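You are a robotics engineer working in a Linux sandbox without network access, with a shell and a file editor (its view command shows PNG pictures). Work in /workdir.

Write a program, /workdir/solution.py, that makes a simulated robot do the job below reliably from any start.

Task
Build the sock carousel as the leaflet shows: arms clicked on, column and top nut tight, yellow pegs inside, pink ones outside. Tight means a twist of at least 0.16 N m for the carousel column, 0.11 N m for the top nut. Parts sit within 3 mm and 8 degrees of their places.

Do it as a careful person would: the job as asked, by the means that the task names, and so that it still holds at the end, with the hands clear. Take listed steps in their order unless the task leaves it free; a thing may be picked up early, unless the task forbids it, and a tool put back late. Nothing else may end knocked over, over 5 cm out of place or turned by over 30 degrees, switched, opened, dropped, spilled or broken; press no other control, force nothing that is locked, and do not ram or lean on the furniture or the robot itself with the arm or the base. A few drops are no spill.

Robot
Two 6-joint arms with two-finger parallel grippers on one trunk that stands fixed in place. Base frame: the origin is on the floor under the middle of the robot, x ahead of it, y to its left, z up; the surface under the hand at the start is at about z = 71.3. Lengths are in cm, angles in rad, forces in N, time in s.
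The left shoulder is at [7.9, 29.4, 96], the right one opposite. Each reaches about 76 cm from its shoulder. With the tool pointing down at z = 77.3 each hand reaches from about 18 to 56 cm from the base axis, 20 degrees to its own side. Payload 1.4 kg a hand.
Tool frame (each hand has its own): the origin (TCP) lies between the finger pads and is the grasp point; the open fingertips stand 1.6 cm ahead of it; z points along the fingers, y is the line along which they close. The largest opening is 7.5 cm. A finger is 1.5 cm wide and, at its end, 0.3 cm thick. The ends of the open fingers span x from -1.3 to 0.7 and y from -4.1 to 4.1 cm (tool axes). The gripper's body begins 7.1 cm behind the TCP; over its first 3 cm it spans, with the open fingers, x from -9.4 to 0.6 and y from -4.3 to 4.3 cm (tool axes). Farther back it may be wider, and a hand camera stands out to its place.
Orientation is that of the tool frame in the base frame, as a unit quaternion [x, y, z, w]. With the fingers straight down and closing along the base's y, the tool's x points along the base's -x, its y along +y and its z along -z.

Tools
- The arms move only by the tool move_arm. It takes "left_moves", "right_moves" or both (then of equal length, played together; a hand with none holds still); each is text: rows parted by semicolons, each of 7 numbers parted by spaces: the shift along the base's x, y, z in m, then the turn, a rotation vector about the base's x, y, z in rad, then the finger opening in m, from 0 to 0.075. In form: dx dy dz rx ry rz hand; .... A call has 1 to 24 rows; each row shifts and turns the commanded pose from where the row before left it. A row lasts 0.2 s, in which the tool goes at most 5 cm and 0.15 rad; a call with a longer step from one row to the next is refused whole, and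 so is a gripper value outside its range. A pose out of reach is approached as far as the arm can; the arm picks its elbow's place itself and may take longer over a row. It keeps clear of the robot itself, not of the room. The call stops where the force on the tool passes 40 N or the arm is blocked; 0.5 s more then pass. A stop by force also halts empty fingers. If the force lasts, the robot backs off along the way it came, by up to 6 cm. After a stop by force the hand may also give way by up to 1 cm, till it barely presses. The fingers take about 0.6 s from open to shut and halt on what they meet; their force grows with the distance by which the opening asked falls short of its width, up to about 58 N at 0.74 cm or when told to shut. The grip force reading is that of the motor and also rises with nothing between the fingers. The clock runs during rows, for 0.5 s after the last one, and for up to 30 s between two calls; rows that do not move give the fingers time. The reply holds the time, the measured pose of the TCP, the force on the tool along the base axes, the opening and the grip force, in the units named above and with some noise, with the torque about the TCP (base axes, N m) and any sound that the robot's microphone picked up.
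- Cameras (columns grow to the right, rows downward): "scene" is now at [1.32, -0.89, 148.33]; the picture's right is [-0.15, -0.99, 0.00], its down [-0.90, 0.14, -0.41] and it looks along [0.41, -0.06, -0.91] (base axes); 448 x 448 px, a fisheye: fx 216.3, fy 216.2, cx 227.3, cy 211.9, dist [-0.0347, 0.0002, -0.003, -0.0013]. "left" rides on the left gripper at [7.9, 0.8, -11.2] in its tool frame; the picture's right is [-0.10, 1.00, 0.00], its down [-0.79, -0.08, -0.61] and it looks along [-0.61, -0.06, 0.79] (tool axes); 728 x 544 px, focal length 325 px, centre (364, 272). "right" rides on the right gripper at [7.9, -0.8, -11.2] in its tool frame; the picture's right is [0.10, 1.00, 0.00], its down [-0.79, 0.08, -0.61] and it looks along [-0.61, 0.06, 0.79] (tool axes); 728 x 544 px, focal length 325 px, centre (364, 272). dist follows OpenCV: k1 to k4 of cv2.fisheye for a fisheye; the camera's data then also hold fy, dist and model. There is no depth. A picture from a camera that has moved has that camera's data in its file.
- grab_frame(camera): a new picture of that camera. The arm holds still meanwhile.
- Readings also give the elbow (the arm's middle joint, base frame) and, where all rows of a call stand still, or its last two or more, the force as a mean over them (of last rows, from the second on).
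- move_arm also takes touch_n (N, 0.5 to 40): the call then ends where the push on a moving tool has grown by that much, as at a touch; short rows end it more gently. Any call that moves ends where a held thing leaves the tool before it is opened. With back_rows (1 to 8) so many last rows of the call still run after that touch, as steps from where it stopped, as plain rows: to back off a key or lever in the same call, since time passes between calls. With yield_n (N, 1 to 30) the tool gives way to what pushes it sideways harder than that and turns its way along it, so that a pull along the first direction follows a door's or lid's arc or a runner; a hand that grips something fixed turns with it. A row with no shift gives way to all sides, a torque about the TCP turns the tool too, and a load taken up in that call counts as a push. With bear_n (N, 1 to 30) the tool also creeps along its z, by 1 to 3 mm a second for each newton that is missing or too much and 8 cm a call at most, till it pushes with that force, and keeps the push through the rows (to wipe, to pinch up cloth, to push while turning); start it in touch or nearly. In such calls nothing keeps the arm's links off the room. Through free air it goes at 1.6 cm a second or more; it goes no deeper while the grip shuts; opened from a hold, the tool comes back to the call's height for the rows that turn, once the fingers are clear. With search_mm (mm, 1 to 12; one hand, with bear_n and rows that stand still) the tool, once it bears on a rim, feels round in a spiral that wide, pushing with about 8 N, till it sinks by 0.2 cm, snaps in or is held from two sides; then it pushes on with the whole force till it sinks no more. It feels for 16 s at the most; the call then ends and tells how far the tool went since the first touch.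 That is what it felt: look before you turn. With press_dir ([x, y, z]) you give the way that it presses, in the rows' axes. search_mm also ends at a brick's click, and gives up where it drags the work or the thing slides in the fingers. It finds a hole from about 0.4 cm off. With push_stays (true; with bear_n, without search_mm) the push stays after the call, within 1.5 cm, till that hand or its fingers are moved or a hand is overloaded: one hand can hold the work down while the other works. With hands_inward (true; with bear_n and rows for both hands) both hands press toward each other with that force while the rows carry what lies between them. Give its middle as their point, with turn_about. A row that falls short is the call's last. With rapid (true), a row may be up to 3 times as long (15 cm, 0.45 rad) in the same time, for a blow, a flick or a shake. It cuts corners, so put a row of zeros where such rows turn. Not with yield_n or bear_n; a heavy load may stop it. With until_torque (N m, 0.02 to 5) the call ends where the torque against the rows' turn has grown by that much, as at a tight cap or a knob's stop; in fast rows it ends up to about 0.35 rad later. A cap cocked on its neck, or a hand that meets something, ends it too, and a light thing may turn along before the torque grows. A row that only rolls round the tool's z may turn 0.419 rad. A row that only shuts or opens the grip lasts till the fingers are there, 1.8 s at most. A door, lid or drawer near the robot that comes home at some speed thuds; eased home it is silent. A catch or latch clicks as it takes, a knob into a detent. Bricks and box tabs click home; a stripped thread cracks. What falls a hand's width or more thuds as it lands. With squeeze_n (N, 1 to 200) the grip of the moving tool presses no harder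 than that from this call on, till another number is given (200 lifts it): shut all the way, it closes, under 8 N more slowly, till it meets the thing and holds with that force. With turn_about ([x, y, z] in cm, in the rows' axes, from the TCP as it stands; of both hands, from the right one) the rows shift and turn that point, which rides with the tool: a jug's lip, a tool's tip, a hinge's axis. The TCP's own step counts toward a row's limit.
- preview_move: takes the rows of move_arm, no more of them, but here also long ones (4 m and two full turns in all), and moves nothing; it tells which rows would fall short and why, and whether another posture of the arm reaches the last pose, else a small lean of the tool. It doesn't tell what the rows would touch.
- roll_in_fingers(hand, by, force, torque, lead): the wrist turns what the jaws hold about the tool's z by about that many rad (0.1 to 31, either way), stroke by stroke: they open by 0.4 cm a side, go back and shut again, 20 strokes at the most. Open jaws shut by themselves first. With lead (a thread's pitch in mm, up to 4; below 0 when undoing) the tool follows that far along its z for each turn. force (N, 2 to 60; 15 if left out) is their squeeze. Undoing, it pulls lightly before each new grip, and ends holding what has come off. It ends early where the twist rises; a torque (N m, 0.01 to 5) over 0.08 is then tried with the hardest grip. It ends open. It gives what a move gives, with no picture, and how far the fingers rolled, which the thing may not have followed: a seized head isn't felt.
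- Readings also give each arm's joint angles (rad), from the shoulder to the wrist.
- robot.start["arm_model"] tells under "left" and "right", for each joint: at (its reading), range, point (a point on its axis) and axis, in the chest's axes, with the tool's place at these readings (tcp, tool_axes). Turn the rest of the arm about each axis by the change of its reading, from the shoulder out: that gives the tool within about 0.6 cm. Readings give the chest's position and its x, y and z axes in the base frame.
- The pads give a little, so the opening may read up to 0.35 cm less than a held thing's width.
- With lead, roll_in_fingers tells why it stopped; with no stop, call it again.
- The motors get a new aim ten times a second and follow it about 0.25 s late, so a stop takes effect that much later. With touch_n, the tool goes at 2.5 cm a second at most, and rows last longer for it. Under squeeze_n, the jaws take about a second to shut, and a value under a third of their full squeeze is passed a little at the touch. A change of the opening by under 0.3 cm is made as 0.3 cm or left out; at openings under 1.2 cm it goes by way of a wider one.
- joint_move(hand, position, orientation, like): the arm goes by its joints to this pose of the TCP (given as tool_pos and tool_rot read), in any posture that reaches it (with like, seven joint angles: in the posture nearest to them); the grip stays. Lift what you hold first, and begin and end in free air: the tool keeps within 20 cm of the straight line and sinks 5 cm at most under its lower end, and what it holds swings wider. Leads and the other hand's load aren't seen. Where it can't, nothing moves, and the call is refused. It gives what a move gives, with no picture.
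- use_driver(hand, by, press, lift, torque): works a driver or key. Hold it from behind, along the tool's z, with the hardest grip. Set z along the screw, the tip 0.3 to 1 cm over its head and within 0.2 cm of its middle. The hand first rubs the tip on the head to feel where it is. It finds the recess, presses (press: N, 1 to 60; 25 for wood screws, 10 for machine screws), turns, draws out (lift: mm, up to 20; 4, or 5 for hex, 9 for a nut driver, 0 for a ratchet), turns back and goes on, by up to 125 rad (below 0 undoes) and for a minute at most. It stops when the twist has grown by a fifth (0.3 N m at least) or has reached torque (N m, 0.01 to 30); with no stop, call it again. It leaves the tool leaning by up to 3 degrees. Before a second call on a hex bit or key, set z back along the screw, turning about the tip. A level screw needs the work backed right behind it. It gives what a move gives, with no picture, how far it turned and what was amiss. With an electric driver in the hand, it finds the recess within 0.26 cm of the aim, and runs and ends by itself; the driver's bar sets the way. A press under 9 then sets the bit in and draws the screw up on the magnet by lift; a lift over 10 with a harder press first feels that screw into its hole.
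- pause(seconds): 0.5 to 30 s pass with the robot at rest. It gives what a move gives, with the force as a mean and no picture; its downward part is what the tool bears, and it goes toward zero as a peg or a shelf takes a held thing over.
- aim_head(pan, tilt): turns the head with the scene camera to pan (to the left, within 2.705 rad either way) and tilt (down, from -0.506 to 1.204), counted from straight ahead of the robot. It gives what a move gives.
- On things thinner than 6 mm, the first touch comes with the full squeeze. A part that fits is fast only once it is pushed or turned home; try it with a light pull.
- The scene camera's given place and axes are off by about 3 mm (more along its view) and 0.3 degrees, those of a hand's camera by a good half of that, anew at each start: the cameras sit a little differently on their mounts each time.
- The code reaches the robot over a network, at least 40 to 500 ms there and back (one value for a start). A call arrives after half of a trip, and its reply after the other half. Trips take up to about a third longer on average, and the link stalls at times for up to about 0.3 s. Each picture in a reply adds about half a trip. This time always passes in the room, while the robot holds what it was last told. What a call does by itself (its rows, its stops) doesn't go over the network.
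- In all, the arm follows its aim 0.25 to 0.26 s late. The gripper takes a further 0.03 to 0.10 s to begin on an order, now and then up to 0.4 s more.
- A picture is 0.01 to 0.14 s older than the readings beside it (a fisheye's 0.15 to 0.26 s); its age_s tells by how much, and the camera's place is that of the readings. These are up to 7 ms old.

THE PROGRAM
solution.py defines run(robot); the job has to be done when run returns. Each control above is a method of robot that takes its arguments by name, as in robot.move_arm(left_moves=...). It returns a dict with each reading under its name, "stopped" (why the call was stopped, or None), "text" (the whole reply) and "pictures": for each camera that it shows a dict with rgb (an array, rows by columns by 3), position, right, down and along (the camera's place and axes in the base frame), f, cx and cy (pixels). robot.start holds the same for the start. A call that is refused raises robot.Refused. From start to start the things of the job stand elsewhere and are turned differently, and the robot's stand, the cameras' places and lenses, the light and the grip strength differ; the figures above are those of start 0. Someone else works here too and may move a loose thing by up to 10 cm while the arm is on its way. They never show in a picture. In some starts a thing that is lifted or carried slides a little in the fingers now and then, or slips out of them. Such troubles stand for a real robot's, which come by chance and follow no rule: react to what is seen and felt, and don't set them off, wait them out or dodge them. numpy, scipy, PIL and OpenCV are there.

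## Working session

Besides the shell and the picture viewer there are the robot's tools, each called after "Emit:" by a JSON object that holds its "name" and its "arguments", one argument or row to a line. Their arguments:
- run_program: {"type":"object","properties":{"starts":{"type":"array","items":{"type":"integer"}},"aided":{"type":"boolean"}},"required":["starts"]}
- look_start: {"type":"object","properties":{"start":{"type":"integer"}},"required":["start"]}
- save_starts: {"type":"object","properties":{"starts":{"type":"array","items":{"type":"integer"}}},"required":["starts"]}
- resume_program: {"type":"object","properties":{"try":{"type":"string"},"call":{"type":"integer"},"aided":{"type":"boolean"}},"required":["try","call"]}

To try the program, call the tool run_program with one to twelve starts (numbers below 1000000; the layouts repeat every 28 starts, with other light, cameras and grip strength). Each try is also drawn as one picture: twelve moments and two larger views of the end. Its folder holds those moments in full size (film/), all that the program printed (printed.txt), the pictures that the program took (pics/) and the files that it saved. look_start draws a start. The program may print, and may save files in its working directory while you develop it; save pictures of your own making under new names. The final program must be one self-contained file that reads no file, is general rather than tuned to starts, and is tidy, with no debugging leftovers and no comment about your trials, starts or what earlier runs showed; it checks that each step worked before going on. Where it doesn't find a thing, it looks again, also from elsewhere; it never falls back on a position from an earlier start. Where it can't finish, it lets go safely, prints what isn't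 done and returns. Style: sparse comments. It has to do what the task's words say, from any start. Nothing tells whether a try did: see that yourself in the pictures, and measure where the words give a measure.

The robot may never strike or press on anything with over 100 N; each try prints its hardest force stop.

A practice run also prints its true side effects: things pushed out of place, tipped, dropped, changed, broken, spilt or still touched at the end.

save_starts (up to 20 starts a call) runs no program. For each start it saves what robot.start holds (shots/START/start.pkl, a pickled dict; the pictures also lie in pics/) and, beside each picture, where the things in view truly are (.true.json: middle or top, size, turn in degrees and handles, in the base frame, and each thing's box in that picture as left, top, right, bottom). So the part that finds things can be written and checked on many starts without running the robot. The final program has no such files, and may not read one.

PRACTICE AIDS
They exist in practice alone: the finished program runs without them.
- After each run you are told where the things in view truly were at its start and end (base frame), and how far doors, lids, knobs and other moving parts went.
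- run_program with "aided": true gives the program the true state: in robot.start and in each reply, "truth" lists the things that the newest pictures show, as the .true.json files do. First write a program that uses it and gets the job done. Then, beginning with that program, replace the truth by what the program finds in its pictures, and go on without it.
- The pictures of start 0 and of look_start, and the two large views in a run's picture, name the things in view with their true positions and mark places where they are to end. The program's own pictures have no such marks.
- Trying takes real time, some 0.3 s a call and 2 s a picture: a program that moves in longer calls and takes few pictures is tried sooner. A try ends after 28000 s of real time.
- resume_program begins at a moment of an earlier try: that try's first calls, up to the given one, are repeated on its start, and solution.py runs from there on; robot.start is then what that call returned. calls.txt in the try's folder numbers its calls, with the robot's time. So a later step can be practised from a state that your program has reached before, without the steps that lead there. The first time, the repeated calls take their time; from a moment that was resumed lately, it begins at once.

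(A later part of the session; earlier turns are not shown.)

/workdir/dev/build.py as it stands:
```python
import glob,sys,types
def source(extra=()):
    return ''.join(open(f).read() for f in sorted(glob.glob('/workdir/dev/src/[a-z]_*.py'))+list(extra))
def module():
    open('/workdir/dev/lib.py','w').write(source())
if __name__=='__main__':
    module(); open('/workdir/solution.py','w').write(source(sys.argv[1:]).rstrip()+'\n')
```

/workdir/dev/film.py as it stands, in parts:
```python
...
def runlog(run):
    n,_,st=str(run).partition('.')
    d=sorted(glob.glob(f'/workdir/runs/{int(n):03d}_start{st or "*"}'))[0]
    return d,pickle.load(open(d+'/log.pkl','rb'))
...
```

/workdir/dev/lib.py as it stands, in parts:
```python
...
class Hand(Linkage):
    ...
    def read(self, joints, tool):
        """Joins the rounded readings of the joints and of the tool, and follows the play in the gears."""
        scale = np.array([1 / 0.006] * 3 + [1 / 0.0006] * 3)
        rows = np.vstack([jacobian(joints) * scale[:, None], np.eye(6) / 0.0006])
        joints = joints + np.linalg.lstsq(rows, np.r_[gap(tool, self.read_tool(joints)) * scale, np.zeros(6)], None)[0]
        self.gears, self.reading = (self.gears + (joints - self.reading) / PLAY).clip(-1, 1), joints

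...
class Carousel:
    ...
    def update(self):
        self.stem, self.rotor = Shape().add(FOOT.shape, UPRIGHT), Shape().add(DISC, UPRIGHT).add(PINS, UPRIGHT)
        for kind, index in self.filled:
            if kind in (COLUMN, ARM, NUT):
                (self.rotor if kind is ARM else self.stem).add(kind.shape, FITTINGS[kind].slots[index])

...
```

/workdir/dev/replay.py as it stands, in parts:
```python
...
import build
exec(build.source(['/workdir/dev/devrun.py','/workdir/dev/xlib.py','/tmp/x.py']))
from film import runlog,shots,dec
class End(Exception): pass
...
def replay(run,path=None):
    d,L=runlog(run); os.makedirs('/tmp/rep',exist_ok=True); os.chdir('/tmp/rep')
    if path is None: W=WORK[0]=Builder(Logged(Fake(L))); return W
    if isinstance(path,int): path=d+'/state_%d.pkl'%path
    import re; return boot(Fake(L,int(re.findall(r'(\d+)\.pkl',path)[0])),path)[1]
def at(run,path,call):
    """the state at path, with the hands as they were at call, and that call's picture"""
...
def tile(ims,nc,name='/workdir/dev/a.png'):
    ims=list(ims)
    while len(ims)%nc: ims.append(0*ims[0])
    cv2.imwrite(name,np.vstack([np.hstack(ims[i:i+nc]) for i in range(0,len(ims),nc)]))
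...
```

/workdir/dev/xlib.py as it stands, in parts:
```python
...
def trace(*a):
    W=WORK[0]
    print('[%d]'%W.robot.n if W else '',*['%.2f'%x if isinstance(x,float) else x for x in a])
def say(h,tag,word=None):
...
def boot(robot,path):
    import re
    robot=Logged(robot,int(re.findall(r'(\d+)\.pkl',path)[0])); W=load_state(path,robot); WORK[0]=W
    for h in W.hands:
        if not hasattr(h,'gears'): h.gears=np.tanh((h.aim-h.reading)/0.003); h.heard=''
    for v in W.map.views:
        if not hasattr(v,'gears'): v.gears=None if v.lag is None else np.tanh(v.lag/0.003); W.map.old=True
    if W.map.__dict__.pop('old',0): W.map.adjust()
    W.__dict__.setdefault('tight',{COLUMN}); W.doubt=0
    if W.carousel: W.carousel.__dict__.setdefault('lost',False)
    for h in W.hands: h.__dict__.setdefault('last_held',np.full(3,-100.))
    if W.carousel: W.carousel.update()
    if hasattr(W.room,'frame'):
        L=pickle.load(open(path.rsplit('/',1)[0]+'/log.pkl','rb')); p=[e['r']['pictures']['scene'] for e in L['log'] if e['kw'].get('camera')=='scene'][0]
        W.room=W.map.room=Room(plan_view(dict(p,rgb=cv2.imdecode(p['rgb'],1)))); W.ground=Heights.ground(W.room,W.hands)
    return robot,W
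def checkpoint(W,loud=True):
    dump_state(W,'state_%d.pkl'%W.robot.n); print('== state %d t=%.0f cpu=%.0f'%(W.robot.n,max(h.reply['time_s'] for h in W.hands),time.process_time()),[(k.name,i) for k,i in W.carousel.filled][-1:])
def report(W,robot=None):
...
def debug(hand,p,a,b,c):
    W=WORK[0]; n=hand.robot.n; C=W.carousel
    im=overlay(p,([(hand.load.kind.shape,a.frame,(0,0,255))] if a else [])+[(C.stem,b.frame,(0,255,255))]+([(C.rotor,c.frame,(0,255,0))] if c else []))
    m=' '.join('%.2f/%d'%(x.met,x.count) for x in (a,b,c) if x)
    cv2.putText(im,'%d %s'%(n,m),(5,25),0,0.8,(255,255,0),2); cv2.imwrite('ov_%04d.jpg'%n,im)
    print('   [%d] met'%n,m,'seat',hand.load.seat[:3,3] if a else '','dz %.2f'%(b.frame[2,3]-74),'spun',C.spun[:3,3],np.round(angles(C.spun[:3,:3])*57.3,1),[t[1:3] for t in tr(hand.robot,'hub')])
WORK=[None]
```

```bash
cd /workdir; cat > /tmp/t3.py <<'E'
import sys; sys.path.insert(0,'/workdir/dev')
from film import *
import re
np.set_printoptions(precision=2,suppress=True,linewidth=220)
for s in (1,2,3,5):
    d,L=runlog('47.%d'%s)
    txt=open(d+'/printed.txt').read()
    ns=[int(x) for x in re.findall(r'\[(\d+)\] press',txt)]
    want=set(n+k for n in ns for k in range(-1,5))
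    print('start',s)
    for e in L['log']:
        if e['n'] not in want: continue
        r=e['r']; T=r.get('truth') or []
        kw=e['kw']; h='left' if 'left_moves' in kw or kw.get('hand')=='left' or kw.get('camera')=='left' else 'right'
        if h+'_tool_pos' not in r: continue
        last=np.array(r[h+'_tool_pos'])
        hub=[t for t in T if t['name']=='carousel hub' and t['centre'][2]>84]
        arms=[t for t in T if t['name']=='carousel arm' and t['centre'][2]>85]
        pegs=[t for t in T if 'sock peg' in t['name'] and t['centre'][2]>83]
        if hub and arms and pegs:
            H=hub[0]; p=min(pegs,key=lambda t:np.linalg.norm(np.array(t['centre'])-last)); a=min(arms,key=lambda t:np.linalg.norm(np.array(t['centre'])-p['centre']))
            print('  ',e['n'],h[0],last,'w',r[h+'_gripper_width'],'Fz',r[h+'_wrist_force'][2],r.get('heard') or '','hub',H['tilt'],'arm',a['centre'],a['tilt'],'peg',p['centre'],p['yaw']-a['yaw'],p['tilt'],'dz %.1f'%(p['centre'][2]-a['centre'][2]))
E
python3 /tmp/t3.py | cut -c1-150
```

```text
start 1
   647 r [31.67  5.53 92.37] w 1.3 Fz 1.1  hub 1 arm [31.8, 5.3, 86.4] 1 peg [31.9, 5.4, 89.0] 177.0 2 dz 2.6
   648 r [31.53  5.39 91.26] w 1.3 Fz 6.2  hub 1 arm [31.8, 5.3, 86.3] 1 peg [31.8, 5.3, 87.9] 177.0 2 dz 1.6
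   649 r [31.56  5.38 89.46] w 1.3 Fz 8.5  hub 1 arm [31.8, 5.3, 86.3] 1 peg [31.9, 5.3, 86.2] 178.0 2 dz -0.1
   650 r [31.57  5.4  88.73] w 1.3 Fz 13.4  hub 1 arm [31.8, 5.3, 86.3] 1 peg [31.9, 5.3, 85.5] 178.0 2 dz -0.8
   651 r [31.58  5.4  88.73] w 1.3 Fz 14.0  hub 1 arm [31.8, 5.3, 86.3] 1 peg [31.9, 5.3, 85.5] 178.0 2 dz -0.8
   652 r [31.68  5.44 89.03] w 1.3 Fz -1.7  hub 1 arm [31.9, 5.3, 86.4] 1 peg [31.9, 5.3, 85.5] 177.0 2 dz -0.9
   653 r [31.8   5.51 89.35] w 2.6 Fz -2.5  hub 0 arm [31.9, 5.3, 86.4] 0 peg [31.9, 5.3, 85.6] 177.0 2 dz -0.8
   654 r [31.86  5.57 91.07] w 2.6 Fz -1.6  hub 0 arm [31.9, 5.3, 86.4] 0 peg [31.9, 5.3, 85.6] 177.0 2 dz -0.8
   655 r [32.04  5.73 94.16] w 2.6 Fz -2.5  hub 0 arm [31.9, 5.3, 86.4] 0 peg [31.9, 5.3, 85.6] 177.0 2 dz -0.8
   682 r [37.   11.15 92.95] w 1.27 Fz 1.5  hub 1 arm [36.8, 12.0, 86.4] 1 peg [36.8, 11.8, 89.1] 1.0 1 dz 2.7
   683 r [37.07 10.94 92.69] w 1.27 Fz 10.1  hub 1 arm [36.8, 12.0, 86.3] 1 peg [36.8, 11.9, 88.9] 0.0 3 dz 2.6
   684 r [36.9  11.08 92.16] w 1.27 Fz 11.7  hub 1 arm [36.8, 12.0, 86.3] 1 peg [36.9, 11.9, 88.6] -1.0 3 dz 2.3
   685 r [36.92 11.12 91.55] w 1.27 Fz 11.1  hub 1 arm [36.8, 12.0, 86.3] 1 peg [36.9, 11.9, 87.9] -1.0 3 dz 1.6
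   686 r [36.93 11.13 91.12] w 1.27 Fz 12.5  hub 1 arm [36.9, 12.0, 86.3] 1 peg [36.9, 12.0, 87.5] -1.0 3 dz 1.2
   687 r [36.94 11.14 90.8 ] w 1.27 Fz 11.7  hub 1 arm [36.9, 12.0, 86.3] 1 peg [36.9, 12.0, 87.2] -1.0 3 dz 0.9
   688 r [36.91 11.2  89.6 ] w 1.27 Fz 12.5  hub 1 arm [36.9, 12.0, 86.3] 1 peg [36.9, 12.0, 86.0] 0.0 3 dz -0.3
   689 r [36.91 11.22 89.19] w 1.27 Fz 12.6  hub 1 arm [36.9, 12.0, 86.3] 1 peg [36.9, 12.1, 85.6] 0.0 3 dz -0.7
   690 r [36.91 11.22 89.15] w 1.27 Fz 11.7  hub 1 arm [36.9, 12.1, 86.3] 1 peg [36.9, 12.1, 85.6] 0.0 3 dz -0.7
   691 r [36.95 11.28 89.52] w 1.27 Fz -2.0  hub 0 arm [36.9, 12.0, 86.4] 0 peg [36.9, 12.0, 85.7] 0.0 3 dz -0.7
   692 r [37.02 11.23 89.56] w 2.58 Fz -0.1  hub 0 arm [36.9, 12.0, 86.4] 0 peg [36.9, 12.0, 85.7] 0.0 2 dz -0.7
   693 r [37.13 11.28 90.91] w 2.58 Fz -1.8  hub 0 arm [36.9, 12.0, 86.4] 0 peg [36.9, 12.0, 85.7] 0.0 2 dz -0.7
   694 r [37.25 11.39 93.57] w 2.58 Fz -1.9  hub 0 arm [36.9, 12.0, 86.4] 0 peg [36.9, 12.0, 85.7] 0.0 2 dz -0.7
   786 r [42.96  6.71 92.7 ] w 1.3 Fz -0.7  hub 0 arm [43.7, 6.5, 86.4] 0 peg [43.5, 6.5, 89.3] -178.0 2 dz 2.9
   787 r [43.27  6.57 91.59] w 1.3 Fz 10.1  hub 1 arm [43.7, 6.5, 86.3] 1 peg [43.7, 6.5, 88.4] -178.0 2 dz 2.1
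   788 r [43.23  6.52 91.63] w 1.3 Fz 10.1  hub 1 arm [43.7, 6.5, 86.3] 1 peg [43.7, 6.5, 88.4] -178.0 1 dz 2.1
   789 r [43.24  6.52 90.  ] w 1.3 Fz 9.6  hub 1 arm [43.7, 6.5, 86.3] 1 peg [43.7, 6.5, 86.9] -179.0 2 dz 0.6
   790 r [43.26  6.48 89.  ] w 1.3 Fz 9.5  hub 1 arm [43.7, 6.5, 86.3] 1 peg [43.7, 6.4, 85.8] -179.0 2 dz -0.5
   791 r [43.2   6.51 88.64] w 1.3 Fz 10.6  hub 1 arm [43.7, 6.5, 86.3] 1 peg [43.7, 6.4, 85.5] -179.0 2 dz -0.8
   792 r [43.24  6.5  88.78] w 1.3 Fz 9.0  hub 1 arm [43.7, 6.5, 86.3] 1 peg [43.7, 6.4, 85.5] -179.0 1 dz -0.8
   793 r [43.33  6.46 89.07] w 1.3 Fz -2.6  hub 0 arm [43.7, 6.4, 86.4] 1 peg [43.7, 6.4, 85.6] -179.0 2 dz -0.8
   794 r [43.12  6.53 89.04] w 2.6 Fz -1.5  hub 0 arm [43.7, 6.4, 86.4] 0 peg [43.7, 6.4, 85.6] -179.0 1 dz -0.8
   795 r [43.02  6.44 89.84] w 2.6 Fz -1.7  hub 0 arm [43.7, 6.4, 86.4] 0 peg [43.7, 6.4, 85.6] -179.0 1 dz -0.8
   796 r [43.02  6.43 92.44] w 2.6 Fz -1.6  hub 0 arm [43.7, 6.4, 86.4] 0 peg [43.7, 6.4, 85.6] -179.0 1 dz -0.8
   846 r [38.21 -0.06 92.87] w 1.3 Fz 2.1  hub 1 arm [38.4, 0.1, 86.4] 1 peg [38.1, 0.0, 89.5] 179.0 2 dz 3.1
   847 r [38.18 -0.1  92.61] w 1.3 Fz 14.8  hub 1 arm [38.4, 0.1, 86.3] 1 peg [38.1, 0.0, 89.5] 179.0 1 dz 3.2
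   848 r [38.13 -0.11 92.54] w 1.3 Fz 19.1  hub 1 arm [38.4, 0.1, 86.3] 1 peg [38.1, 0.0, 89.5] 178.0 1 dz 3.2
   849 r [38.03 -0.18 92.39] w 1.3 Fz 21.5  hub 1 arm [38.4, 0.1, 86.3] 1 peg [38.1, 0.0, 89.5] 178.0 1 dz 3.2
   850 r [37.85 -0.27 91.9 ] w 1.3 Fz 24.9  hub 1 arm [38.4, 0.2, 86.3] 1 peg [38.1, 0.1, 89.5] 178.0 1 dz 3.2
   851 r [37.84 -0.27 91.74] w 1.3 Fz 25.9  hub 1 arm [38.5, 0.2, 86.3] 2 peg [38.1, 0.1, 89.5] 178.0 1 dz 3.2
   852 r [37.82 -0.32 91.64] w 1.3 Fz 28.9  hub 1 arm [38.5, 0.2, 86.3] 2 peg [38.2, 0.1, 89.5] 178.0 1 dz 3.2
   853 r [37.82 -0.31 91.54] w 1.3 Fz 32.7  hub 1 arm [38.5, 0.2, 86.3] 2 peg [38.2, 0.1, 89.5] 177.0 2 dz 3.2
   854 r [37.83 -0.34 91.48] w 1.3 Fz 36.7  hub 1 arm [38.6, 0.2, 86.3] 2 peg [38.2, 0.2, 89.5] 177.0 2 dz 3.2
   855 r [38.29  0.13 92.78] w 1.3 Fz 4.4  hub 1 arm [38.6, 0.2, 86.3] 1 peg [38.3, 0.3, 89.5] 177.0 1 dz 3.2
   856 r [38.07 -0.08 91.44] w 2.6 Fz 0.4  hub 0 arm [38.6, 0.2, 86.4] 0 peg [38.5, 0.4, 89.6] 177.0 4 dz 3.2
   857 r [37.74 -0.28 92.63] w 2.6 Fz -2.3  hub 0 arm [38.6, 0.2, 86.4] 0 peg [38.3, 0.3, 89.6] 177.0 2 dz 3.2
   858 r [37.62 -0.36 95.37] w 2.6 Fz -2.0 thud hub 0 arm [31.8, 5.5, 86.4] 0 peg [31.9, 5.5, 85.6] 178.0 1 dz -0.8
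start 2
   576 l [29.75 11.53 92.61] w 1.3 Fz 4.9  hub 1 arm [29.9, 10.8, 86.3] 1 peg [29.8, 11.0, 89.0] 181.0 2 dz 2.7
   577 l [29.65 11.33 91.43] w 1.3 Fz 12.3  hub 1 arm [29.9, 10.8, 86.3] 1 peg [29.9, 10.9, 87.9] 181.0 2 dz 1.6
   578 l [29.68 11.3  90.3 ] w 1.3 Fz 11.3  hub 1 arm [29.9, 10.8, 86.3] 1 peg [29.9, 10.9, 86.8] 180.0 2 dz 0.5
   579 l [29.69 11.23 89.15] w 1.3 Fz 11.6  hub 1 arm [30.0, 10.8, 86.3] 1 peg [30.0, 10.8, 85.6] 180.0 2 dz -0.7
   580 l [29.7  11.24 89.06] w 1.3 Fz 14.5  hub 1 arm [30.0, 10.8, 86.3] 1 peg [30.0, 10.8, 85.5] 180.0 2 dz -0.8
   581 l [29.68 11.25 89.03] w 1.3 Fz 19.0  hub 1 arm [30.0, 10.8, 86.3] 2 peg [30.0, 10.8, 85.5] 180.0 2 dz -0.8
   582 l [29.75 11.41 88.96] w 1.3 Fz 21.9  hub 1 arm [30.0, 10.8, 86.3] 2 peg [30.0, 10.8, 85.5] 180.0 2 dz -0.8
   583 l [29.48 11.41 88.6 ] w 1.3 Fz 24.1  hub 1 arm [30.0, 10.8, 86.3] 2 peg [30.0, 10.8, 85.5] 180.0 2 dz -0.8
   584 l [29.96 11.42 89.48] w 1.3 Fz -3.8  hub 1 arm [30.1, 10.9, 86.6] 1 peg [30.1, 10.9, 85.8] 180.0 2 dz -0.8
   585 l [29.89 11.36 89.43] w 2.6 Fz 0.8  hub 0 arm [30.1, 10.9, 86.4] 0 peg [30.1, 10.9, 85.6] 180.0 1 dz -0.8
   586 l [30.22 11.28 91.3 ] w 2.6 Fz -2.3  hub 0 arm [30.1, 10.9, 86.4] 0 peg [30.1, 10.9, 85.6] 180.0 1 dz -0.8
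   587 l [30.41 11.22 94.49] w 2.6 Fz -1.9  hub 0 arm [30.1, 10.9, 86.4] 0 peg [30.1, 10.9, 85.6] 180.0 1 dz -0.8
   884 l [34.16 17.56 92.39] w 1.3 Fz 4.5  hub 1 arm [34.4, 17.7, 86.3] 1 peg [34.4, 17.7, 89.0] -182.0 2 dz 2.7
   885 l [33.93 17.5  91.43] w 1.3 Fz 8.6  hub 1 arm [34.4, 17.7, 86.3] 1 peg [34.4, 17.7, 88.1] -180.0 0 dz 1.8
   886 l [34.02 17.64 90.01] w 1.3 Fz 10.2  hub 1 arm [34.4, 17.7, 86.3] 1 peg [34.4, 17.7, 86.7] -179.0 0 dz 0.4
   887 l [34.01 17.68 88.82] w 1.3 Fz 11.7  hub 1 arm [34.4, 17.7, 86.3] 1 peg [34.4, 17.7, 85.5] -180.0 0 dz -0.8
   888 l [34.02 17.66 88.8 ] w 1.3 Fz 13.4  hub 1 arm [34.4, 17.7, 86.3] 1 peg [34.4, 17.7, 85.5] -180.0 0 dz -0.8
   889 l [34.01 17.63 88.73] w 1.3 Fz 18.0  hub 1 arm [34.4, 17.7, 86.3] 2 peg [34.4, 17.7, 85.5] -180.0 0 dz -0.8
   890 l [33.98 17.63 88.68] w 1.3 Fz 22.2  hub 1 arm [34.4, 17.7, 86.3] 2 peg [34.4, 17.7, 85.5] -180.0 0 dz -0.8
   891 l [33.8  17.75 88.45] w 1.3 Fz 22.4  hub 1 arm [34.5, 17.7, 86.3] 2 peg [34.4, 17.7, 85.4] -180.0 0 dz -0.9
   892 l [34.01 17.75 89.15] w 1.3 Fz -2.8  hub 1 arm [34.4, 17.8, 86.5] 1 peg [34.3, 17.8, 85.7] -180.0 1 dz -0.8
   893 l [34.01 17.74 89.15] w 2.6 Fz -2.4  hub 0 arm [34.4, 17.8, 86.4] 0 peg [34.3, 17.8, 85.6] -180.0 1 dz -0.8
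   894 l [34.03 17.75 90.72] w 2.6 Fz -2.5  hub 0 arm [34.4, 17.8, 86.4] 0 peg [34.3, 17.8, 85.6] -180.0 1 dz -0.8
   895 l [34.06 17.73 93.75] w 2.6 Fz -1.7  hub 0 arm [34.4, 17.8, 86.4] 0 peg [34.3, 17.8, 85.6] -180.0 1 dz -0.8
   1323 r [27.85 21.42 92.67] w 1.3 Fz 0.0  hub 1 arm [27.7, 22.6, 86.3] 1 peg [27.3, 22.4, 89.5] -173.0 1 dz 3.2
   1324 r [27.91 21.26 92.51] w 1.3 Fz 11.1  hub 1 arm [27.8, 22.6, 86.3] 1 peg [27.3, 22.4, 89.5] -175.0 1 dz 3.2
   1325 r [27.88 21.25 92.26] w 1.3 Fz 15.6  hub 1 arm [27.8, 22.6, 86.3] 2 peg [27.4, 22.4, 89.5] -175.0 2 dz 3.2
   1326 r [27.92 21.23 92.13] w 1.3 Fz 20.8  hub 2 arm [27.8, 22.7, 86.2] 2 peg [27.4, 22.4, 89.4] -174.0 2 dz 3.2
   1327 r [27.87 21.1  91.79] w 1.3 Fz 26.0  hub 2 arm [27.8, 22.7, 86.2] 2 peg [27.4, 22.5, 89.4] -174.0 2 dz 3.2
   1328 r [27.8  20.99 91.14] w 1.3 Fz 26.5  hub 2 arm [27.9, 22.7, 86.2] 2 peg [27.5, 22.5, 89.4] -174.0 2 dz 3.2
   1329 r [27.85 21.07 91.14] w 1.3 Fz 29.1  hub 2 arm [27.9, 22.7, 86.2] 2 peg [27.5, 22.6, 89.4] -173.0 2 dz 3.2
   1330 r [27.86 21.03 90.99] w 1.3 Fz 34.0  hub 2 arm [28.0, 22.7, 86.2] 2 peg [27.6, 22.6, 89.4] -173.0 3 dz 3.2
   1331 r [27.87 21.04 90.88] w 1.3 Fz 37.9  hub 2 arm [28.0, 22.7, 86.2] 3 peg [27.6, 22.7, 89.4] -172.0 3 dz 3.2
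   1332 r [28.17 21.97 92.54] w 1.3 Fz 3.4  hub 1 arm [28.1, 22.7, 86.3] 1 peg [27.7, 23.1, 89.5] -170.0 3 dz 3.2
   1333 r [28.02 21.94 91.  ] w 2.6 Fz 0.1  hub 0 arm [28.1, 22.6, 86.4] 0 peg [27.9, 22.9, 89.6] -168.0 7 dz 3.2
   1334 r [28.25 22.23 92.62] w 2.6 Fz -3.1  hub 0 arm [28.1, 22.6, 86.4] 0 peg [28.1, 22.8, 89.6] -170.0 9 dz 3.2
   1335 r [28.44 22.5  95.66] w 2.6 Fz -3.2 thud hub 0 arm [34.4, 17.4, 86.4] 0 peg [34.4, 17.4, 85.6] -180.0 1 dz -0.8
   1361 r [23.56 15.14 92.03] w 1.9 Fz 3.2  hub 1 arm [22.6, 15.9, 86.3] 1 peg [22.7, 15.9, 89.0] 177.0 2 dz 2.7
   1362 r [23.17 15.17 89.78] w 1.9 Fz 7.2  hub 1 arm [22.6, 15.8, 86.3] 1 peg [22.6, 15.8, 86.8] 180.0 1 dz 0.5
   1363 r [23.15 15.18 88.4 ] w 1.9 Fz 13.8  hub 1 arm [22.6, 15.9, 86.3] 1 peg [22.6, 15.9, 85.5] 180.0 1 dz -0.8
   1364 r [23.4  15.17 88.38] w 1.9 Fz 14.5  hub 1 arm [22.6, 15.9, 86.3] 1 peg [22.6, 16.0, 85.5] 180.0 1 dz -0.8
   1365 r [23.13 15.26 88.31] w 1.9 Fz 16.3  hub 1 arm [22.5, 16.0, 86.3] 2 peg [22.6, 16.0, 85.5] 181.0 2 dz -0.8
   1366 r [23.47 15.3  88.92] w 1.9 Fz -3.6  hub 1 arm [22.6, 16.0, 86.5] 1 peg [22.6, 16.0, 85.7] 181.0 1 dz -0.8
   1367 r [23.69 15.42 89.09] w 3.2 Fz -2.8  hub 0 arm [22.6, 16.0, 86.4] 0 peg [22.6, 16.0, 85.6] 181.0 1 dz -0.8
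   1368 r [23.94 15.83 91.12] w 3.2 Fz -1.3  hub 0 arm [22.6, 16.0, 86.4] 0 peg [22.6, 16.0, 85.6] 181.0 1 dz -0.8
   1369 r [24.18 16.18 94.61] w 3.2 Fz -1.8  hub 0 arm [22.6, 16.0, 86.4] 0 peg [22.6, 16.0, 85.6] 181.0 1 dz -0.8
start 3
   518 r [ 34.28 -11.54  92.58] w 1.3 Fz 1.3  hub 1 arm [34.5, -12.3, 86.3] 1 peg [34.5, -12.3, 89.0] 181.0 1 dz 2.7
   519 r [ 34.17 -11.67  91.11] w 1.3 Fz 4.9  hub 1 arm [34.5, -12.3, 86.3] 1 peg [34.5, -12.3, 87.5] 181.0 1 dz 1.2
   520 r [ 34.04 -11.48  89.31] w 1.3 Fz 6.8  hub 1 arm [34.5, -12.3, 86.3] 1 peg [34.5, -12.3, 85.8] 180.0 1 dz -0.5
   521 r [ 34.06 -11.48  88.96] w 1.3 Fz 12.8  hub 1 arm [34.5, -12.3, 86.3] 1 peg [34.5, -12.3, 85.5] 180.0 1 dz -0.8
   522 r [ 34.05 -11.53  89.1 ] w 1.3 Fz 8.2  hub 1 arm [34.5, -12.4, 86.3] 1 peg [34.5, -12.3, 85.5] 181.0 2 dz -0.8
   523 r [ 34.15 -11.49  89.2 ] w 1.3 Fz -2.0  hub 0 arm [34.5, -12.3, 86.4] 0 peg [34.5, -12.3, 85.6] 181.0 1 dz -0.8
   524 r [ 34.17 -11.51  89.21] w 2.59 Fz -0.8  hub 0 arm [34.5, -12.3, 86.4] 0 peg [34.5, -12.3, 85.6] 181.0 1 dz -0.8
   525 r [ 34.41 -11.4   90.9 ] w 2.59 Fz -1.5  hub 0 arm [34.5, -12.3, 86.4] 0 peg [34.5, -12.3, 85.6] 181.0 1 dz -0.8
   526 r [ 34.7  -11.22  93.99] w 2.59 Fz -1.9  hub 0 arm [34.5, -12.3, 86.4] 0 peg [34.5, -12.3, 85.6] 181.0 1 dz -0.8
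   618 r [40.51 -1.48 93.67] w 1.3 Fz 4.2  hub 1 arm [41.2, -2.4, 86.3] 1 peg [41.3, -2.4, 89.5] 3.0 4 dz 3.2
   619 r [40.28 -1.42 93.42] w 1.3 Fz 17.2  hub 1 arm [41.2, -2.4, 86.3] 2 peg [41.2, -2.4, 89.4] 1.0 5 dz 3.1
   620 r [40.46 -1.58 93.37] w 1.3 Fz 18.7  hub 1 arm [41.2, -2.4, 86.3] 2 peg [41.3, -2.3, 89.4] 1.0 6 dz 3.1
   621 r [40.41 -1.62 93.25] w 1.3 Fz 21.8  hub 2 arm [41.3, -2.4, 86.2] 2 peg [41.3, -2.4, 89.4] 1.0 6 dz 3.2
   622 r [40.26 -1.71 92.84] w 1.3 Fz 23.7  hub 2 arm [41.3, -2.4, 86.2] 2 peg [41.4, -2.4, 89.4] 1.0 6 dz 3.2
   623 r [40.25 -1.75 92.57] w 1.3 Fz 24.3  hub 2 arm [41.4, -2.4, 86.2] 2 peg [41.4, -2.4, 89.4] 2.0 6 dz 3.2
   624 r [40.15 -1.78 92.37] w 1.3 Fz 26.5  hub 2 arm [41.4, -2.4, 86.2] 2 peg [41.4, -2.4, 89.4] 2.0 6 dz 3.2
   625 r [40.08 -1.83 92.2 ] w 1.3 Fz 31.1  hub 2 arm [41.4, -2.4, 86.2] 2 peg [41.4, -2.4, 89.3] 2.0 6 dz 3.1
   626 r [40.13 -1.78 92.12] w 1.3 Fz 31.9  hub 2 arm [41.5, -2.5, 86.2] 2 peg [41.5, -2.3, 89.3] 3.0 6 dz 3.1
   627 r [40.11 -1.73 91.96] w 1.3 Fz 39.1  hub 2 arm [41.5, -2.5, 86.2] 3 peg [41.6, -2.3, 89.3] 3.0 6 dz 3.1
   628 r [40.94 -1.56 93.63] w 1.3 Fz 5.3  hub 1 arm [41.5, -2.5, 86.3] 1 peg [41.7, -2.3, 89.5] 4.0 6 dz 3.2
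   629 r [40.9  -1.46 93.82] w 2.59 Fz 0.2  hub 0 arm [41.5, -2.6, 86.4] 0 peg [41.2, -2.6, 89.5] -3.0 18 dz 3.1
   630 r [41.19 -1.47 95.69] w 2.59 Fz -2.9 thud hub 0 arm [34.2, -12.0, 86.4] 0 peg [34.2, -12.0, 85.6] 181.0 1 dz -0.8
   631 r [41.43 -1.28 99.02] w 2.59 Fz -1.8 thud hub 0 arm [34.2, -12.0, 86.4] 0 peg [34.2, -12.0, 85.6] 181.0 1 dz -0.8
   658 r [ 42.34 -10.34  92.34] w 1.3 Fz 2.5  hub 1 arm [42.5, -11.0, 86.3] 1 peg [42.3, -10.9, 89.1] 182.0 2 dz 2.8
   659 r [ 42.56 -10.5   92.11] w 1.3 Fz 10.0  hub 1 arm [42.5, -11.0, 86.3] 1 peg [42.4, -10.9, 88.9] 181.0 1 dz 2.6
   660 r [ 42.5  -10.33  91.75] w 1.3 Fz 12.6  hub 1 arm [42.5, -11.0, 86.3] 1 peg [42.4, -10.9, 88.8] 182.0 1 dz 2.5
   661 r [ 42.53 -10.34  90.55] w 1.3 Fz 13.5  hub 1 arm [42.5, -11.0, 86.3] 1 peg [42.4, -10.9, 87.6] 182.0 1 dz 1.3
   662 r [ 42.48 -10.38  89.56] w 1.3 Fz 13.1  hub 1 arm [42.4, -11.0, 86.3] 1 peg [42.4, -11.0, 86.6] 182.0 1 dz 0.3
   663 r [ 42.48 -10.38  88.66] w 1.3 Fz 13.6  hub 1 arm [42.4, -11.0, 86.3] 1 peg [42.4, -11.0, 85.7] 182.0 2 dz -0.6
   664 r [ 42.45 -10.4   88.53] w 1.3 Fz 12.0  hub 1 arm [42.4, -11.0, 86.3] 1 peg [42.4, -11.0, 85.6] 182.0 2 dz -0.7
   665 r [ 42.3  -10.37  89.08] w 1.3 Fz -1.9  hub 1 arm [42.4, -11.0, 86.4] 1 peg [42.4, -11.0, 85.7] 182.0 2 dz -0.7
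   666 r [ 42.3  -10.45  89.03] w 2.59 Fz -2.2  hub 0 arm [42.4, -11.0, 86.4] 0 peg [42.4, -11.0, 85.7] 182.0 2 dz -0.7
   667 r [ 42.12 -10.5   90.65] w 2.59 Fz -2.7  hub 0 arm [42.4, -11.0, 86.4] 0 peg [42.4, -11.0, 85.7] 182.0 2 dz -0.7
   668 r [ 42.51 -10.33  93.83] w 2.59 Fz -1.9  hub 0 arm [42.4, -11.0, 86.4] 0 peg [42.4, -11.0, 85.7] 182.0 2 dz -0.7
   686 r [32.46 -1.99 92.42] w 1.3 Fz 2.4  hub 1 arm [33.1, -3.5, 86.3] 1 peg [33.1, -3.5, 89.0] -181.0 3 dz 2.7
   687 r [32.5  -2.26 92.15] w 1.3 Fz 9.3  hub 1 arm [33.1, -3.5, 86.3] 1 peg [33.0, -3.5, 88.7] -180.0 2 dz 2.4
   688 r [32.34 -2.11 91.3 ] w 1.3 Fz 10.5  hub 1 arm [33.1, -3.5, 86.3] 1 peg [33.1, -3.5, 88.0] -180.0 2 dz 1.7
   689 r [32.36 -2.06 90.59] w 1.3 Fz 10.1  hub 1 arm [33.1, -3.5, 86.3] 1 peg [33.1, -3.5, 87.3] -180.0 2 dz 1.0
   690 r [32.36 -2.08 89.97] w 1.3 Fz 10.6  hub 1 arm [33.1, -3.5, 86.3] 1 peg [33.1, -3.5, 86.6] -180.0 2 dz 0.3
   691 r [32.37 -2.08 89.26] w 1.3 Fz 10.8  hub 1 arm [33.1, -3.5, 86.3] 1 peg [33.1, -3.5, 85.9] -180.0 2 dz -0.4
   692 r [32.37 -2.09 89.19] w 1.3 Fz 11.2  hub 1 arm [33.1, -3.5, 86.3] 1 peg [33.1, -3.5, 85.8] -180.0 2 dz -0.5
   693 r [32.34 -2.12 88.75] w 1.3 Fz 14.7  hub 1 arm [33.1, -3.5, 86.3] 2 peg [33.1, -3.5, 85.4] -180.0 2 dz -0.9
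   694 r [32.34 -2.12 88.75] w 1.3 Fz 13.3  hub 1 arm [33.1, -3.5, 86.3] 2 peg [33.1, -3.5, 85.4] -180.0 2 dz -0.9
   695 r [32.41 -2.12 89.24] w 1.3 Fz -2.6  hub 0 arm [33.1, -3.5, 86.4] 0 peg [33.1, -3.6, 85.6] -180.0 2 dz -0.8
   696 r [32.42 -2.12 89.34] w 2.59 Fz -2.9  hub 0 arm [33.1, -3.6, 86.4] 0 peg [33.1, -3.6, 85.6] -180.0 1 dz -0.8
   697 r [32.45 -2.08 91.05] w 2.59 Fz -1.6  hub 0 arm [33.1, -3.6, 86.4] 0 peg [33.1, -3.6, 85.6] -180.0 1 dz -0.8
   698 r [32.53 -2.03 94.17] w 2.59 Fz -2.1  hub 0 arm [33.1, -3.6, 86.4] 0 peg [33.1, -3.6, 85.6] -180.0 1 dz -0.8
   727 r [ 31.44 -14.13  92.88] w 1.3 Fz 3.6  hub 1 arm [34.0, -11.9, 86.3] 1 peg [31.8, -14.7, 88.9] 181.0 3 dz 2.6
   728 r [ 31.05 -14.12  91.77] w 1.3 Fz 6.1  hub 1 arm [34.0, -12.0, 86.3] 1 peg [31.7, -14.8, 87.7] 181.0 1 dz 1.4
   729 r [ 31.11 -14.3   90.08] w 1.3 Fz 6.6  hub 1 arm [34.0, -12.0, 86.3] 1 peg [31.7, -14.8, 86.1] 181.0 1 dz -0.2
   730 r [ 31.09 -14.33  89.32] w 1.3 Fz 14.8  hub 1 arm [34.0, -12.0, 86.3] 2 peg [31.6, -14.8, 85.3] 181.0 1 dz -1.0
   731 r [ 31.1  -14.33  89.32] w 1.3 Fz 15.9  hub 1 arm [34.0, -12.0, 86.3] 2 peg [31.7, -14.8, 85.3] 181.0 1 dz -1.0
   732 r [ 30.96 -14.17  89.21] w 1.3 Fz 18.2  hub 2 arm [34.0, -12.0, 86.2] 2 peg [31.7, -14.8, 85.3] 181.0 1 dz -0.9
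   733 r [ 31.   -14.31  89.16] w 1.3 Fz 19.4  hub 2 arm [34.0, -12.0, 86.2] 2 peg [31.7, -14.8, 85.3] 181.0 1 dz -0.9
   734 r [ 30.8  -14.43  88.87] w 1.3 Fz 23.0  hub 2 arm [34.0, -12.0, 86.2] 2 peg [31.7, -14.8, 85.3] 181.0 1 dz -0.9
   735 r [ 31.28 -14.31  89.58] w 1.3 Fz -1.0  hub 1 arm [34.0, -12.0, 86.4] 1 peg [31.7, -14.8, 85.5] 181.0 1 dz -0.9
   736 r [ 31.29 -14.34  89.58] w 2.59 Fz -1.2  hub 0 arm [34.0, -11.9, 86.4] 0 peg [31.7, -14.8, 85.6] 181.0 2 dz -0.8
   737 r [ 31.64 -14.17  91.71] w 2.59 Fz -2.3  hub 0 arm [34.0, -11.9, 86.4] 0 peg [31.7, -14.8, 85.6] 181.0 2 dz -0.8
   738 r [ 31.88 -14.08  95.16] w 2.59 Fz -2.1  hub 0 arm [34.0, -11.9, 86.4] 0 peg [31.7, -14.8, 85.6] 181.0 2 dz -0.8
   808 r [29.86  0.01 92.54] w 1.3 Fz 2.7  hub 1 arm [33.1, -3.5, 86.3] 1 peg [30.2, -1.3, 88.9] 1.0 3 dz 2.6
   809 r [29.52  0.12 91.29] w 1.3 Fz 6.1  hub 1 arm [33.0, -3.6, 86.3] 1 peg [30.2, -1.3, 87.6] -1.0 2 dz 1.3
   810 r [29.63 -0.04 89.65] w 1.3 Fz 6.8  hub 1 arm [33.0, -3.6, 86.3] 1 peg [30.1, -1.3, 86.1] -1.0 1 dz -0.2
   811 r [29.62 -0.01 88.91] w 1.3 Fz 10.4  hub 1 arm [33.0, -3.6, 86.3] 2 peg [30.1, -1.3, 85.4] -1.0 1 dz -0.9
   812 r [29.62 -0.03 89.05] w 1.3 Fz 6.8  hub 1 arm [33.0, -3.6, 86.3] 1 peg [30.1, -1.4, 85.4] -1.0 2 dz -0.9
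   813 r [29.79 -0.08 89.6 ] w 1.3 Fz -2.7  hub 1 arm [33.1, -3.6, 86.6] 1 peg [30.2, -1.4, 85.8] -1.0 1 dz -0.8
   814 r [29.86 -0.03 89.83] w 2.59 Fz -1.9  hub 0 arm [33.1, -3.6, 86.4] 0 peg [30.2, -1.3, 85.6] -1.0 1 dz -0.8
   815 r [29.94  0.05 91.39] w 2.59 Fz -2.5  hub 0 arm [33.1, -3.6, 86.4] 0 peg [30.2, -1.3, 85.6] -1.0 1 dz -0.8
   816 r [30.05  0.13 94.36] w 2.59 Fz -2.0  hub 0 arm [33.1, -3.6, 86.4] 0 peg [30.2, -1.3, 85.6] -1.0 1 dz -0.8
   883 r [43.66  1.33 93.21] w 1.3 Fz -0.2  hub 1 arm [41.6, -2.6, 86.3] 1 peg [44.1, 0.4, 89.4] -180.0 2 dz 3.1
   884 r [43.37  1.18 93.1 ] w 1.3 Fz 9.3  hub 1 arm [41.6, -2.6, 86.3] 2 peg [44.1, 0.3, 89.3] -179.0 4 dz 3.0
   885 r [43.37  1.25 92.66] w 1.3 Fz 17.2  hub 2 arm [41.6, -2.6, 86.2] 3 peg [44.1, 0.3, 89.1] -179.0 5 dz 2.9
   886 r [43.74  1.17 92.53] w 1.3 Fz 18.3  hub 3 arm [41.9, -2.3, 86.2] 4 peg [44.3, 0.5, 89.0] -179.0 5 dz 2.8
   887 r [44.33  1.89 91.93] w 1.3 Fz 16.8  hub 10 arm [42.7, -1.3, 86.2] 10 peg [45.2, 1.4, 88.5] -179.0 7 dz 2.3
   888 r [43.37  0.83 88.95] w 1.3 Fz 14.6  hub 1 arm [41.6, -2.7, 86.3] 2 peg [44.0, 0.1, 85.4] -179.0 3 dz -0.9
   889 r [43.37  0.92 89.1 ] w 1.3 Fz 12.1  hub 1 arm [41.6, -2.7, 86.3] 2 peg [44.0, 0.1, 85.4] -179.0 3 dz -0.9
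   890 r [43.4   0.89 89.9 ] w 1.3 Fz -3.5  hub 1 arm [41.5, -2.7, 86.5] 1 peg [43.9, 0.1, 85.8] -179.0 3 dz -0.7
   891 r [43.41  0.91 89.92] w 2.59 Fz -2.6  hub 0 arm [41.5, -2.7, 86.4] 0 peg [43.9, 0.1, 85.7] -179.0 2 dz -0.7
   892 r [43.5   0.91 91.06] w 2.59 Fz -3.0  hub 0 arm [41.5, -2.7, 86.4] 0 peg [43.9, 0.1, 85.7] -179.0 2 dz -0.7
   893 r [43.75  1.13 93.99] w 2.59 Fz -2.0  hub 0 arm [41.5, -2.7, 86.4] 0 peg [43.9, 0.1, 85.7] -179.0 2 dz -0.7
   918 r [ 45.26 -12.5   92.37] w 1.3 Fz 1.6  hub 0 arm [42.5, -11.0, 86.4] 0 peg [45.4, -13.3, 89.1] 180.0 0 dz 2.7
   919 r [ 44.9  -12.43  91.64] w 1.3 Fz 8.1  hub 1 arm [42.5, -11.0, 86.3] 2 peg [45.3, -13.4, 88.4] 180.0 2 dz 2.1
   920 r [ 44.88 -12.41  90.16] w 1.3 Fz 9.8  hub 1 arm [42.5, -11.1, 86.3] 2 peg [45.3, -13.4, 87.1] 181.0 2 dz 0.8
   921 r [ 44.94 -12.44  88.78] w 1.3 Fz 8.7  hub 1 arm [42.5, -11.1, 86.3] 2 peg [45.4, -13.4, 85.7] 181.0 2 dz -0.6
   922 r [ 44.92 -12.44  88.62] w 1.3 Fz 9.1  hub 1 arm [42.5, -11.1, 86.3] 2 peg [45.4, -13.4, 85.6] 181.0 2 dz -0.7
   923 r [ 45.12 -12.49  89.33] w 1.3 Fz -4.2  hub 0 arm [42.5, -11.0, 86.4] 0 peg [45.4, -13.3, 85.8] 180.0 2 dz -0.6
   924 r [ 45.12 -12.47  89.48] w 2.59 Fz -2.2  hub 0 arm [42.5, -11.0, 86.4] 0 peg [45.4, -13.3, 85.8] 180.0 2 dz -0.6
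   925 r [ 45.34 -12.37  91.25] w 2.59 Fz -2.0  hub 0 arm [42.5, -11.0, 86.4] 0 peg [45.4, -13.3, 85.8] 180.0 2 dz -0.6
   926 r [ 45.49 -12.29  94.34] w 2.59 Fz -2.0  hub 0 arm [42.5, -11.0, 86.4] 0 peg [45.4, -13.3, 85.8] 180.0 2 dz -0.6
start 5
   622 r [ 41.36 -23.13  92.24] w 1.29 Fz 2.2  hub 1 arm [41.6, -23.1, 86.3] 1 peg [41.6, -23.1, 89.0] 179.0 2 dz 2.7
   623 r [ 41.05 -22.97  90.79] w 1.29 Fz 6.3  hub 1 arm [41.6, -23.1, 86.3] 1 peg [41.5, -23.1, 87.6] 180.0 2 dz 1.3
   624 r [ 41.07 -22.98  89.21] w 1.29 Fz 7.8  hub 1 arm [41.6, -23.1, 86.3] 1 peg [41.6, -23.1, 86.1] 180.0 2 dz -0.2
   625 r [ 41.1  -22.99  88.63] w 1.29 Fz 13.4  hub 1 arm [41.6, -23.1, 86.3] 1 peg [41.6, -23.1, 85.6] 180.0 3 dz -0.7
   626 r [ 41.1  -22.99  88.63] w 1.29 Fz 13.2  hub 1 arm [41.6, -23.1, 86.3] 1 peg [41.6, -23.1, 85.6] 180.0 3 dz -0.7
   627 r [ 41.09 -23.    88.6 ] w 1.29 Fz 18.0  hub 1 arm [41.6, -23.1, 86.3] 1 peg [41.6, -23.1, 85.5] 180.0 3 dz -0.8
   628 r [ 41.08 -23.01  88.58] w 1.29 Fz 21.1  hub 1 arm [41.6, -23.1, 86.3] 1 peg [41.6, -23.1, 85.5] 180.0 3 dz -0.8
   629 r [ 41.07 -23.02  88.55] w 1.29 Fz 24.2  hub 1 arm [41.6, -23.1, 86.3] 1 peg [41.6, -23.1, 85.5] 180.0 3 dz -0.8
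   630 r [ 40.85 -23.05  88.36] w 1.29 Fz 26.0  hub 1 arm [41.6, -23.1, 86.3] 1 peg [41.6, -23.1, 85.5] 180.0 3 dz -0.8
   631 r [ 40.99 -23.04  88.23] w 1.29 Fz 26.7  hub 1 arm [41.6, -23.1, 86.3] 2 peg [41.6, -23.1, 85.5] 180.0 3 dz -0.8
   632 r [ 40.81 -23.09  88.19] w 1.29 Fz 27.5  hub 1 arm [41.6, -23.1, 86.3] 1 peg [41.6, -23.1, 85.5] 180.0 3 dz -0.8
   633 r [ 41.13 -22.98  88.83] w 1.29 Fz -0.4  hub 0 arm [41.6, -23.1, 86.5] 0 peg [41.6, -23.1, 85.7] 180.0 2 dz -0.8
   634 r [ 41.13 -23.09  88.82] w 2.61 Fz -1.2  hub 0 arm [41.6, -23.1, 86.4] 0 peg [41.6, -23.1, 85.6] 180.0 2 dz -0.8
   635 r [ 41.29 -23.02  90.18] w 2.61 Fz -2.5  hub 0 arm [41.6, -23.1, 86.4] 0 peg [41.6, -23.1, 85.6] 180.0 2 dz -0.8
   636 r [ 41.61 -23.01  93.07] w 2.61 Fz -2.3  hub 0 arm [41.6, -23.1, 86.4] 0 peg [41.6, -23.1, 85.6] 180.0 2 dz -0.8
   657 r [ 39.68 -15.63  92.33] w 1.29 Fz 4.1  hub 1 arm [39.6, -14.9, 86.3] 1 peg [39.6, -14.9, 89.1] 3.0 1 dz 2.8
   658 r [ 39.55 -15.79  92.06] w 1.29 Fz 10.7  hub 1 arm [39.6, -14.9, 86.3] 1 peg [39.6, -14.9, 88.9] 1.0 2 dz 2.6
   659 r [ 39.59 -15.78  90.96] w 1.29 Fz 12.3  hub 1 arm [39.6, -14.9, 86.3] 1 peg [39.6, -14.9, 87.8] 0.0 1 dz 1.5
   660 r [ 39.6  -15.75  89.97] w 1.29 Fz 14.1  hub 1 arm [39.7, -14.9, 86.3] 1 peg [39.6, -14.9, 86.8] 0.0 1 dz 0.5
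   661 r [ 39.61 -15.75  88.99] w 1.29 Fz 13.9  hub 1 arm [39.7, -14.9, 86.3] 1 peg [39.7, -14.9, 85.9] 0.0 1 dz -0.4
   662 r [ 39.64 -15.72  88.63] w 1.29 Fz 15.4  hub 1 arm [39.7, -14.9, 86.3] 1 peg [39.7, -14.9, 85.5] 0.0 1 dz -0.8
   663 r [ 39.65 -15.72  88.62] w 1.29 Fz 16.4  hub 1 arm [39.7, -14.9, 86.3] 1 peg [39.7, -14.9, 85.5] 1.0 1 dz -0.8
   664 r [ 39.64 -15.73  88.61] w 1.29 Fz 19.2  hub 1 arm [39.7, -14.9, 86.3] 1 peg [39.7, -14.9, 85.5] 1.0 1 dz -0.8
   665 r [ 39.62 -15.73  88.58] w 1.29 Fz 22.8  hub 1 arm [39.7, -14.9, 86.3] 1 peg [39.7, -14.9, 85.5] 1.0 1 dz -0.8
   666 r [ 39.45 -15.82  88.42] w 1.29 Fz 25.9  hub 1 arm [39.7, -14.9, 86.3] 1 peg [39.7, -14.9, 85.5] 1.0 1 dz -0.8
   667 r [ 39.56 -15.78  88.27] w 1.29 Fz 25.2  hub 1 arm [39.7, -14.9, 86.3] 1 peg [39.7, -14.9, 85.5] 1.0 1 dz -0.8
   668 r [ 39.41 -15.87  88.42] w 1.29 Fz 26.3  hub 1 arm [39.7, -14.9, 86.3] 1 peg [39.7, -14.9, 85.5] 1.0 2 dz -0.8
   669 r [ 39.58 -15.52  88.74] w 1.29 Fz -0.9  hub 1 arm [39.7, -14.9, 86.4] 1 peg [39.7, -14.9, 85.6] 2.0 1 dz -0.8
   670 r [ 39.58 -15.55  88.85] w 2.61 Fz 0.0  hub 0 arm [39.6, -14.9, 86.4] 0 peg [39.6, -14.9, 85.6] 2.0 2 dz -0.8
   671 r [ 39.69 -15.49  90.29] w 2.61 Fz -1.0  hub 0 arm [39.6, -14.9, 86.4] 0 peg [39.6, -14.9, 85.6] 2.0 2 dz -0.8
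   672 r [ 39.93 -15.41  93.2 ] w 2.61 Fz -2.2  hub 0 arm [39.6, -14.9, 86.4] 0 peg [39.6, -14.9, 85.6] 2.0 2 dz -0.8
   703 r [ 33.31 -25.52  92.15] w 1.29 Fz 4.0  hub 1 arm [33.2, -25.0, 86.3] 1 peg [33.3, -25.0, 89.1] 4.0 2 dz 2.8
   704 r [ 33.06 -25.64  91.4 ] w 1.29 Fz 11.0  hub 1 arm [33.2, -25.0, 86.3] 1 peg [33.2, -25.1, 88.4] 1.0 2 dz 2.1
   705 r [ 33.09 -25.57  90.42] w 1.29 Fz 12.0  hub 1 arm [33.3, -25.0, 86.3] 1 peg [33.3, -25.1, 87.4] 1.0 2 dz 1.1
   706 r [ 33.09 -25.53  89.47] w 1.29 Fz 12.2  hub 1 arm [33.3, -25.0, 86.3] 1 peg [33.3, -25.0, 86.5] 1.0 2 dz 0.2
   707 r [ 33.11 -25.54  88.56] w 1.29 Fz 11.5  hub 1 arm [33.3, -25.1, 86.3] 1 peg [33.3, -25.0, 85.6] 1.0 2 dz -0.7
   708 r [ 33.15 -25.55  88.5 ] w 1.29 Fz 12.5  hub 1 arm [33.3, -25.1, 86.3] 1 peg [33.3, -25.0, 85.5] 1.0 2 dz -0.8
   709 r [ 33.14 -25.53  88.47] w 1.29 Fz 14.5  hub 1 arm [33.3, -25.1, 86.3] 1 peg [33.3, -25.0, 85.5] 1.0 2 dz -0.8
   710 r [ 33.12 -25.54  88.43] w 1.29 Fz 20.6  hub 1 arm [33.3, -25.1, 86.3] 2 peg [33.3, -25.0, 85.5] 1.0 2 dz -0.8
   711 r [ 33.09 -25.52  88.38] w 1.29 Fz 24.3  hub 1 arm [33.3, -25.1, 86.3] 2 peg [33.4, -25.1, 85.5] 0.0 2 dz -0.8
   712 r [ 32.92 -25.7   88.12] w 1.29 Fz 25.7  hub 1 arm [33.3, -25.1, 86.3] 2 peg [33.4, -25.1, 85.4] 0.0 2 dz -0.9
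   713 r [ 33.   -25.55  88.13] w 1.29 Fz 26.3  hub 1 arm [33.3, -25.1, 86.3] 2 peg [33.4, -25.1, 85.4] 0.0 2 dz -0.9
   714 r [ 32.86 -25.72  88.01] w 1.29 Fz 27.2  hub 1 arm [33.3, -25.1, 86.3] 2 peg [33.4, -25.1, 85.4] 0.0 2 dz -0.9
   715 r [ 33.2  -25.48  88.56] w 1.29 Fz -0.7  hub 1 arm [33.4, -25.1, 86.4] 1 peg [33.4, -25.1, 85.5] 0.0 2 dz -0.9
   716 r [ 33.19 -25.4   88.56] w 2.61 Fz -1.2  hub 0 arm [33.4, -25.1, 86.4] 0 peg [33.4, -25.0, 85.6] 0.0 1 dz -0.8
   717 r [ 33.47 -25.33  90.12] w 2.61 Fz -1.9  hub 0 arm [33.4, -25.1, 86.4] 0 peg [33.4, -25.0, 85.6] 0.0 1 dz -0.8
   718 r [ 33.67 -25.29  93.04] w 2.61 Fz -1.5  hub 0 arm [33.4, -25.1, 86.4] 0 peg [33.4, -25.0, 85.6] 0.0 1 dz -0.8
```

```bash
cd /workdir; python3 - <<'E'
import re
s=open('dev/xlib.py').read()
s="def log(*a):\n    if QUIET: print(*a,file=open('trace.txt','a'))\n    else: print(*a)\nQUIET=True\n"+s
s=s.replace("    print('[%d]'%W.robot.n if W else ''","    log('[%d]'%W.robot.n if W else ''").replace("print('== state","log('== state").replace("    print('   [%d] met'","    log('   [%d] met'")
s=s.replace("    if W.carousel: W.carousel.update()","    if W.carousel: W.carousel.__dict__.setdefault('skews',np.zeros(4)); W.carousel.__dict__.setdefault('unchecked',[]); W.carousel.update()")
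open('dev/xlib.py','w').write(s)
s=open('dev/replay.py').read()
s=s.replace("from film import runlog","QUIET=False\nfrom film import runlog")
open('dev/replay.py','w').write(s)
E
cat > /tmp/t4.py <<'E'
import sys; sys.path.insert(0,'/workdir/dev')
from replay import *
ims=[]
for run,st,call in (('47.2',588,611),('47.2',588,646),('47.3',699,725),('47.3',739,806)):
    d,L=runlog(run)
    call=[e['n'] for e in L['log'] if e['kind']=='grab_frame' and e['n']<=call+1][-1]
    W,h,p=at(run,st,call)
    c=p.rgb[110:270,310:410]
    ch=(c[...,0]+c[...,1])/2-c[...,2] if run=='47.2' else c[...,0]-c[...,1]
    ims+=[cv2.resize(np.uint8(255*(c[...,::-1]/255)**0.7),None,fx=4,fy=4,interpolation=cv2.INTER_CUBIC),cv2.resize(np.uint8(np.dstack([ch*2+60]*3).clip(0,255)),None,fx=4,fy=4,interpolation=cv2.INTER_CUBIC)]
tile(ims,4)
E
python3 /tmp/t4.py
```

```text
(no output)
```

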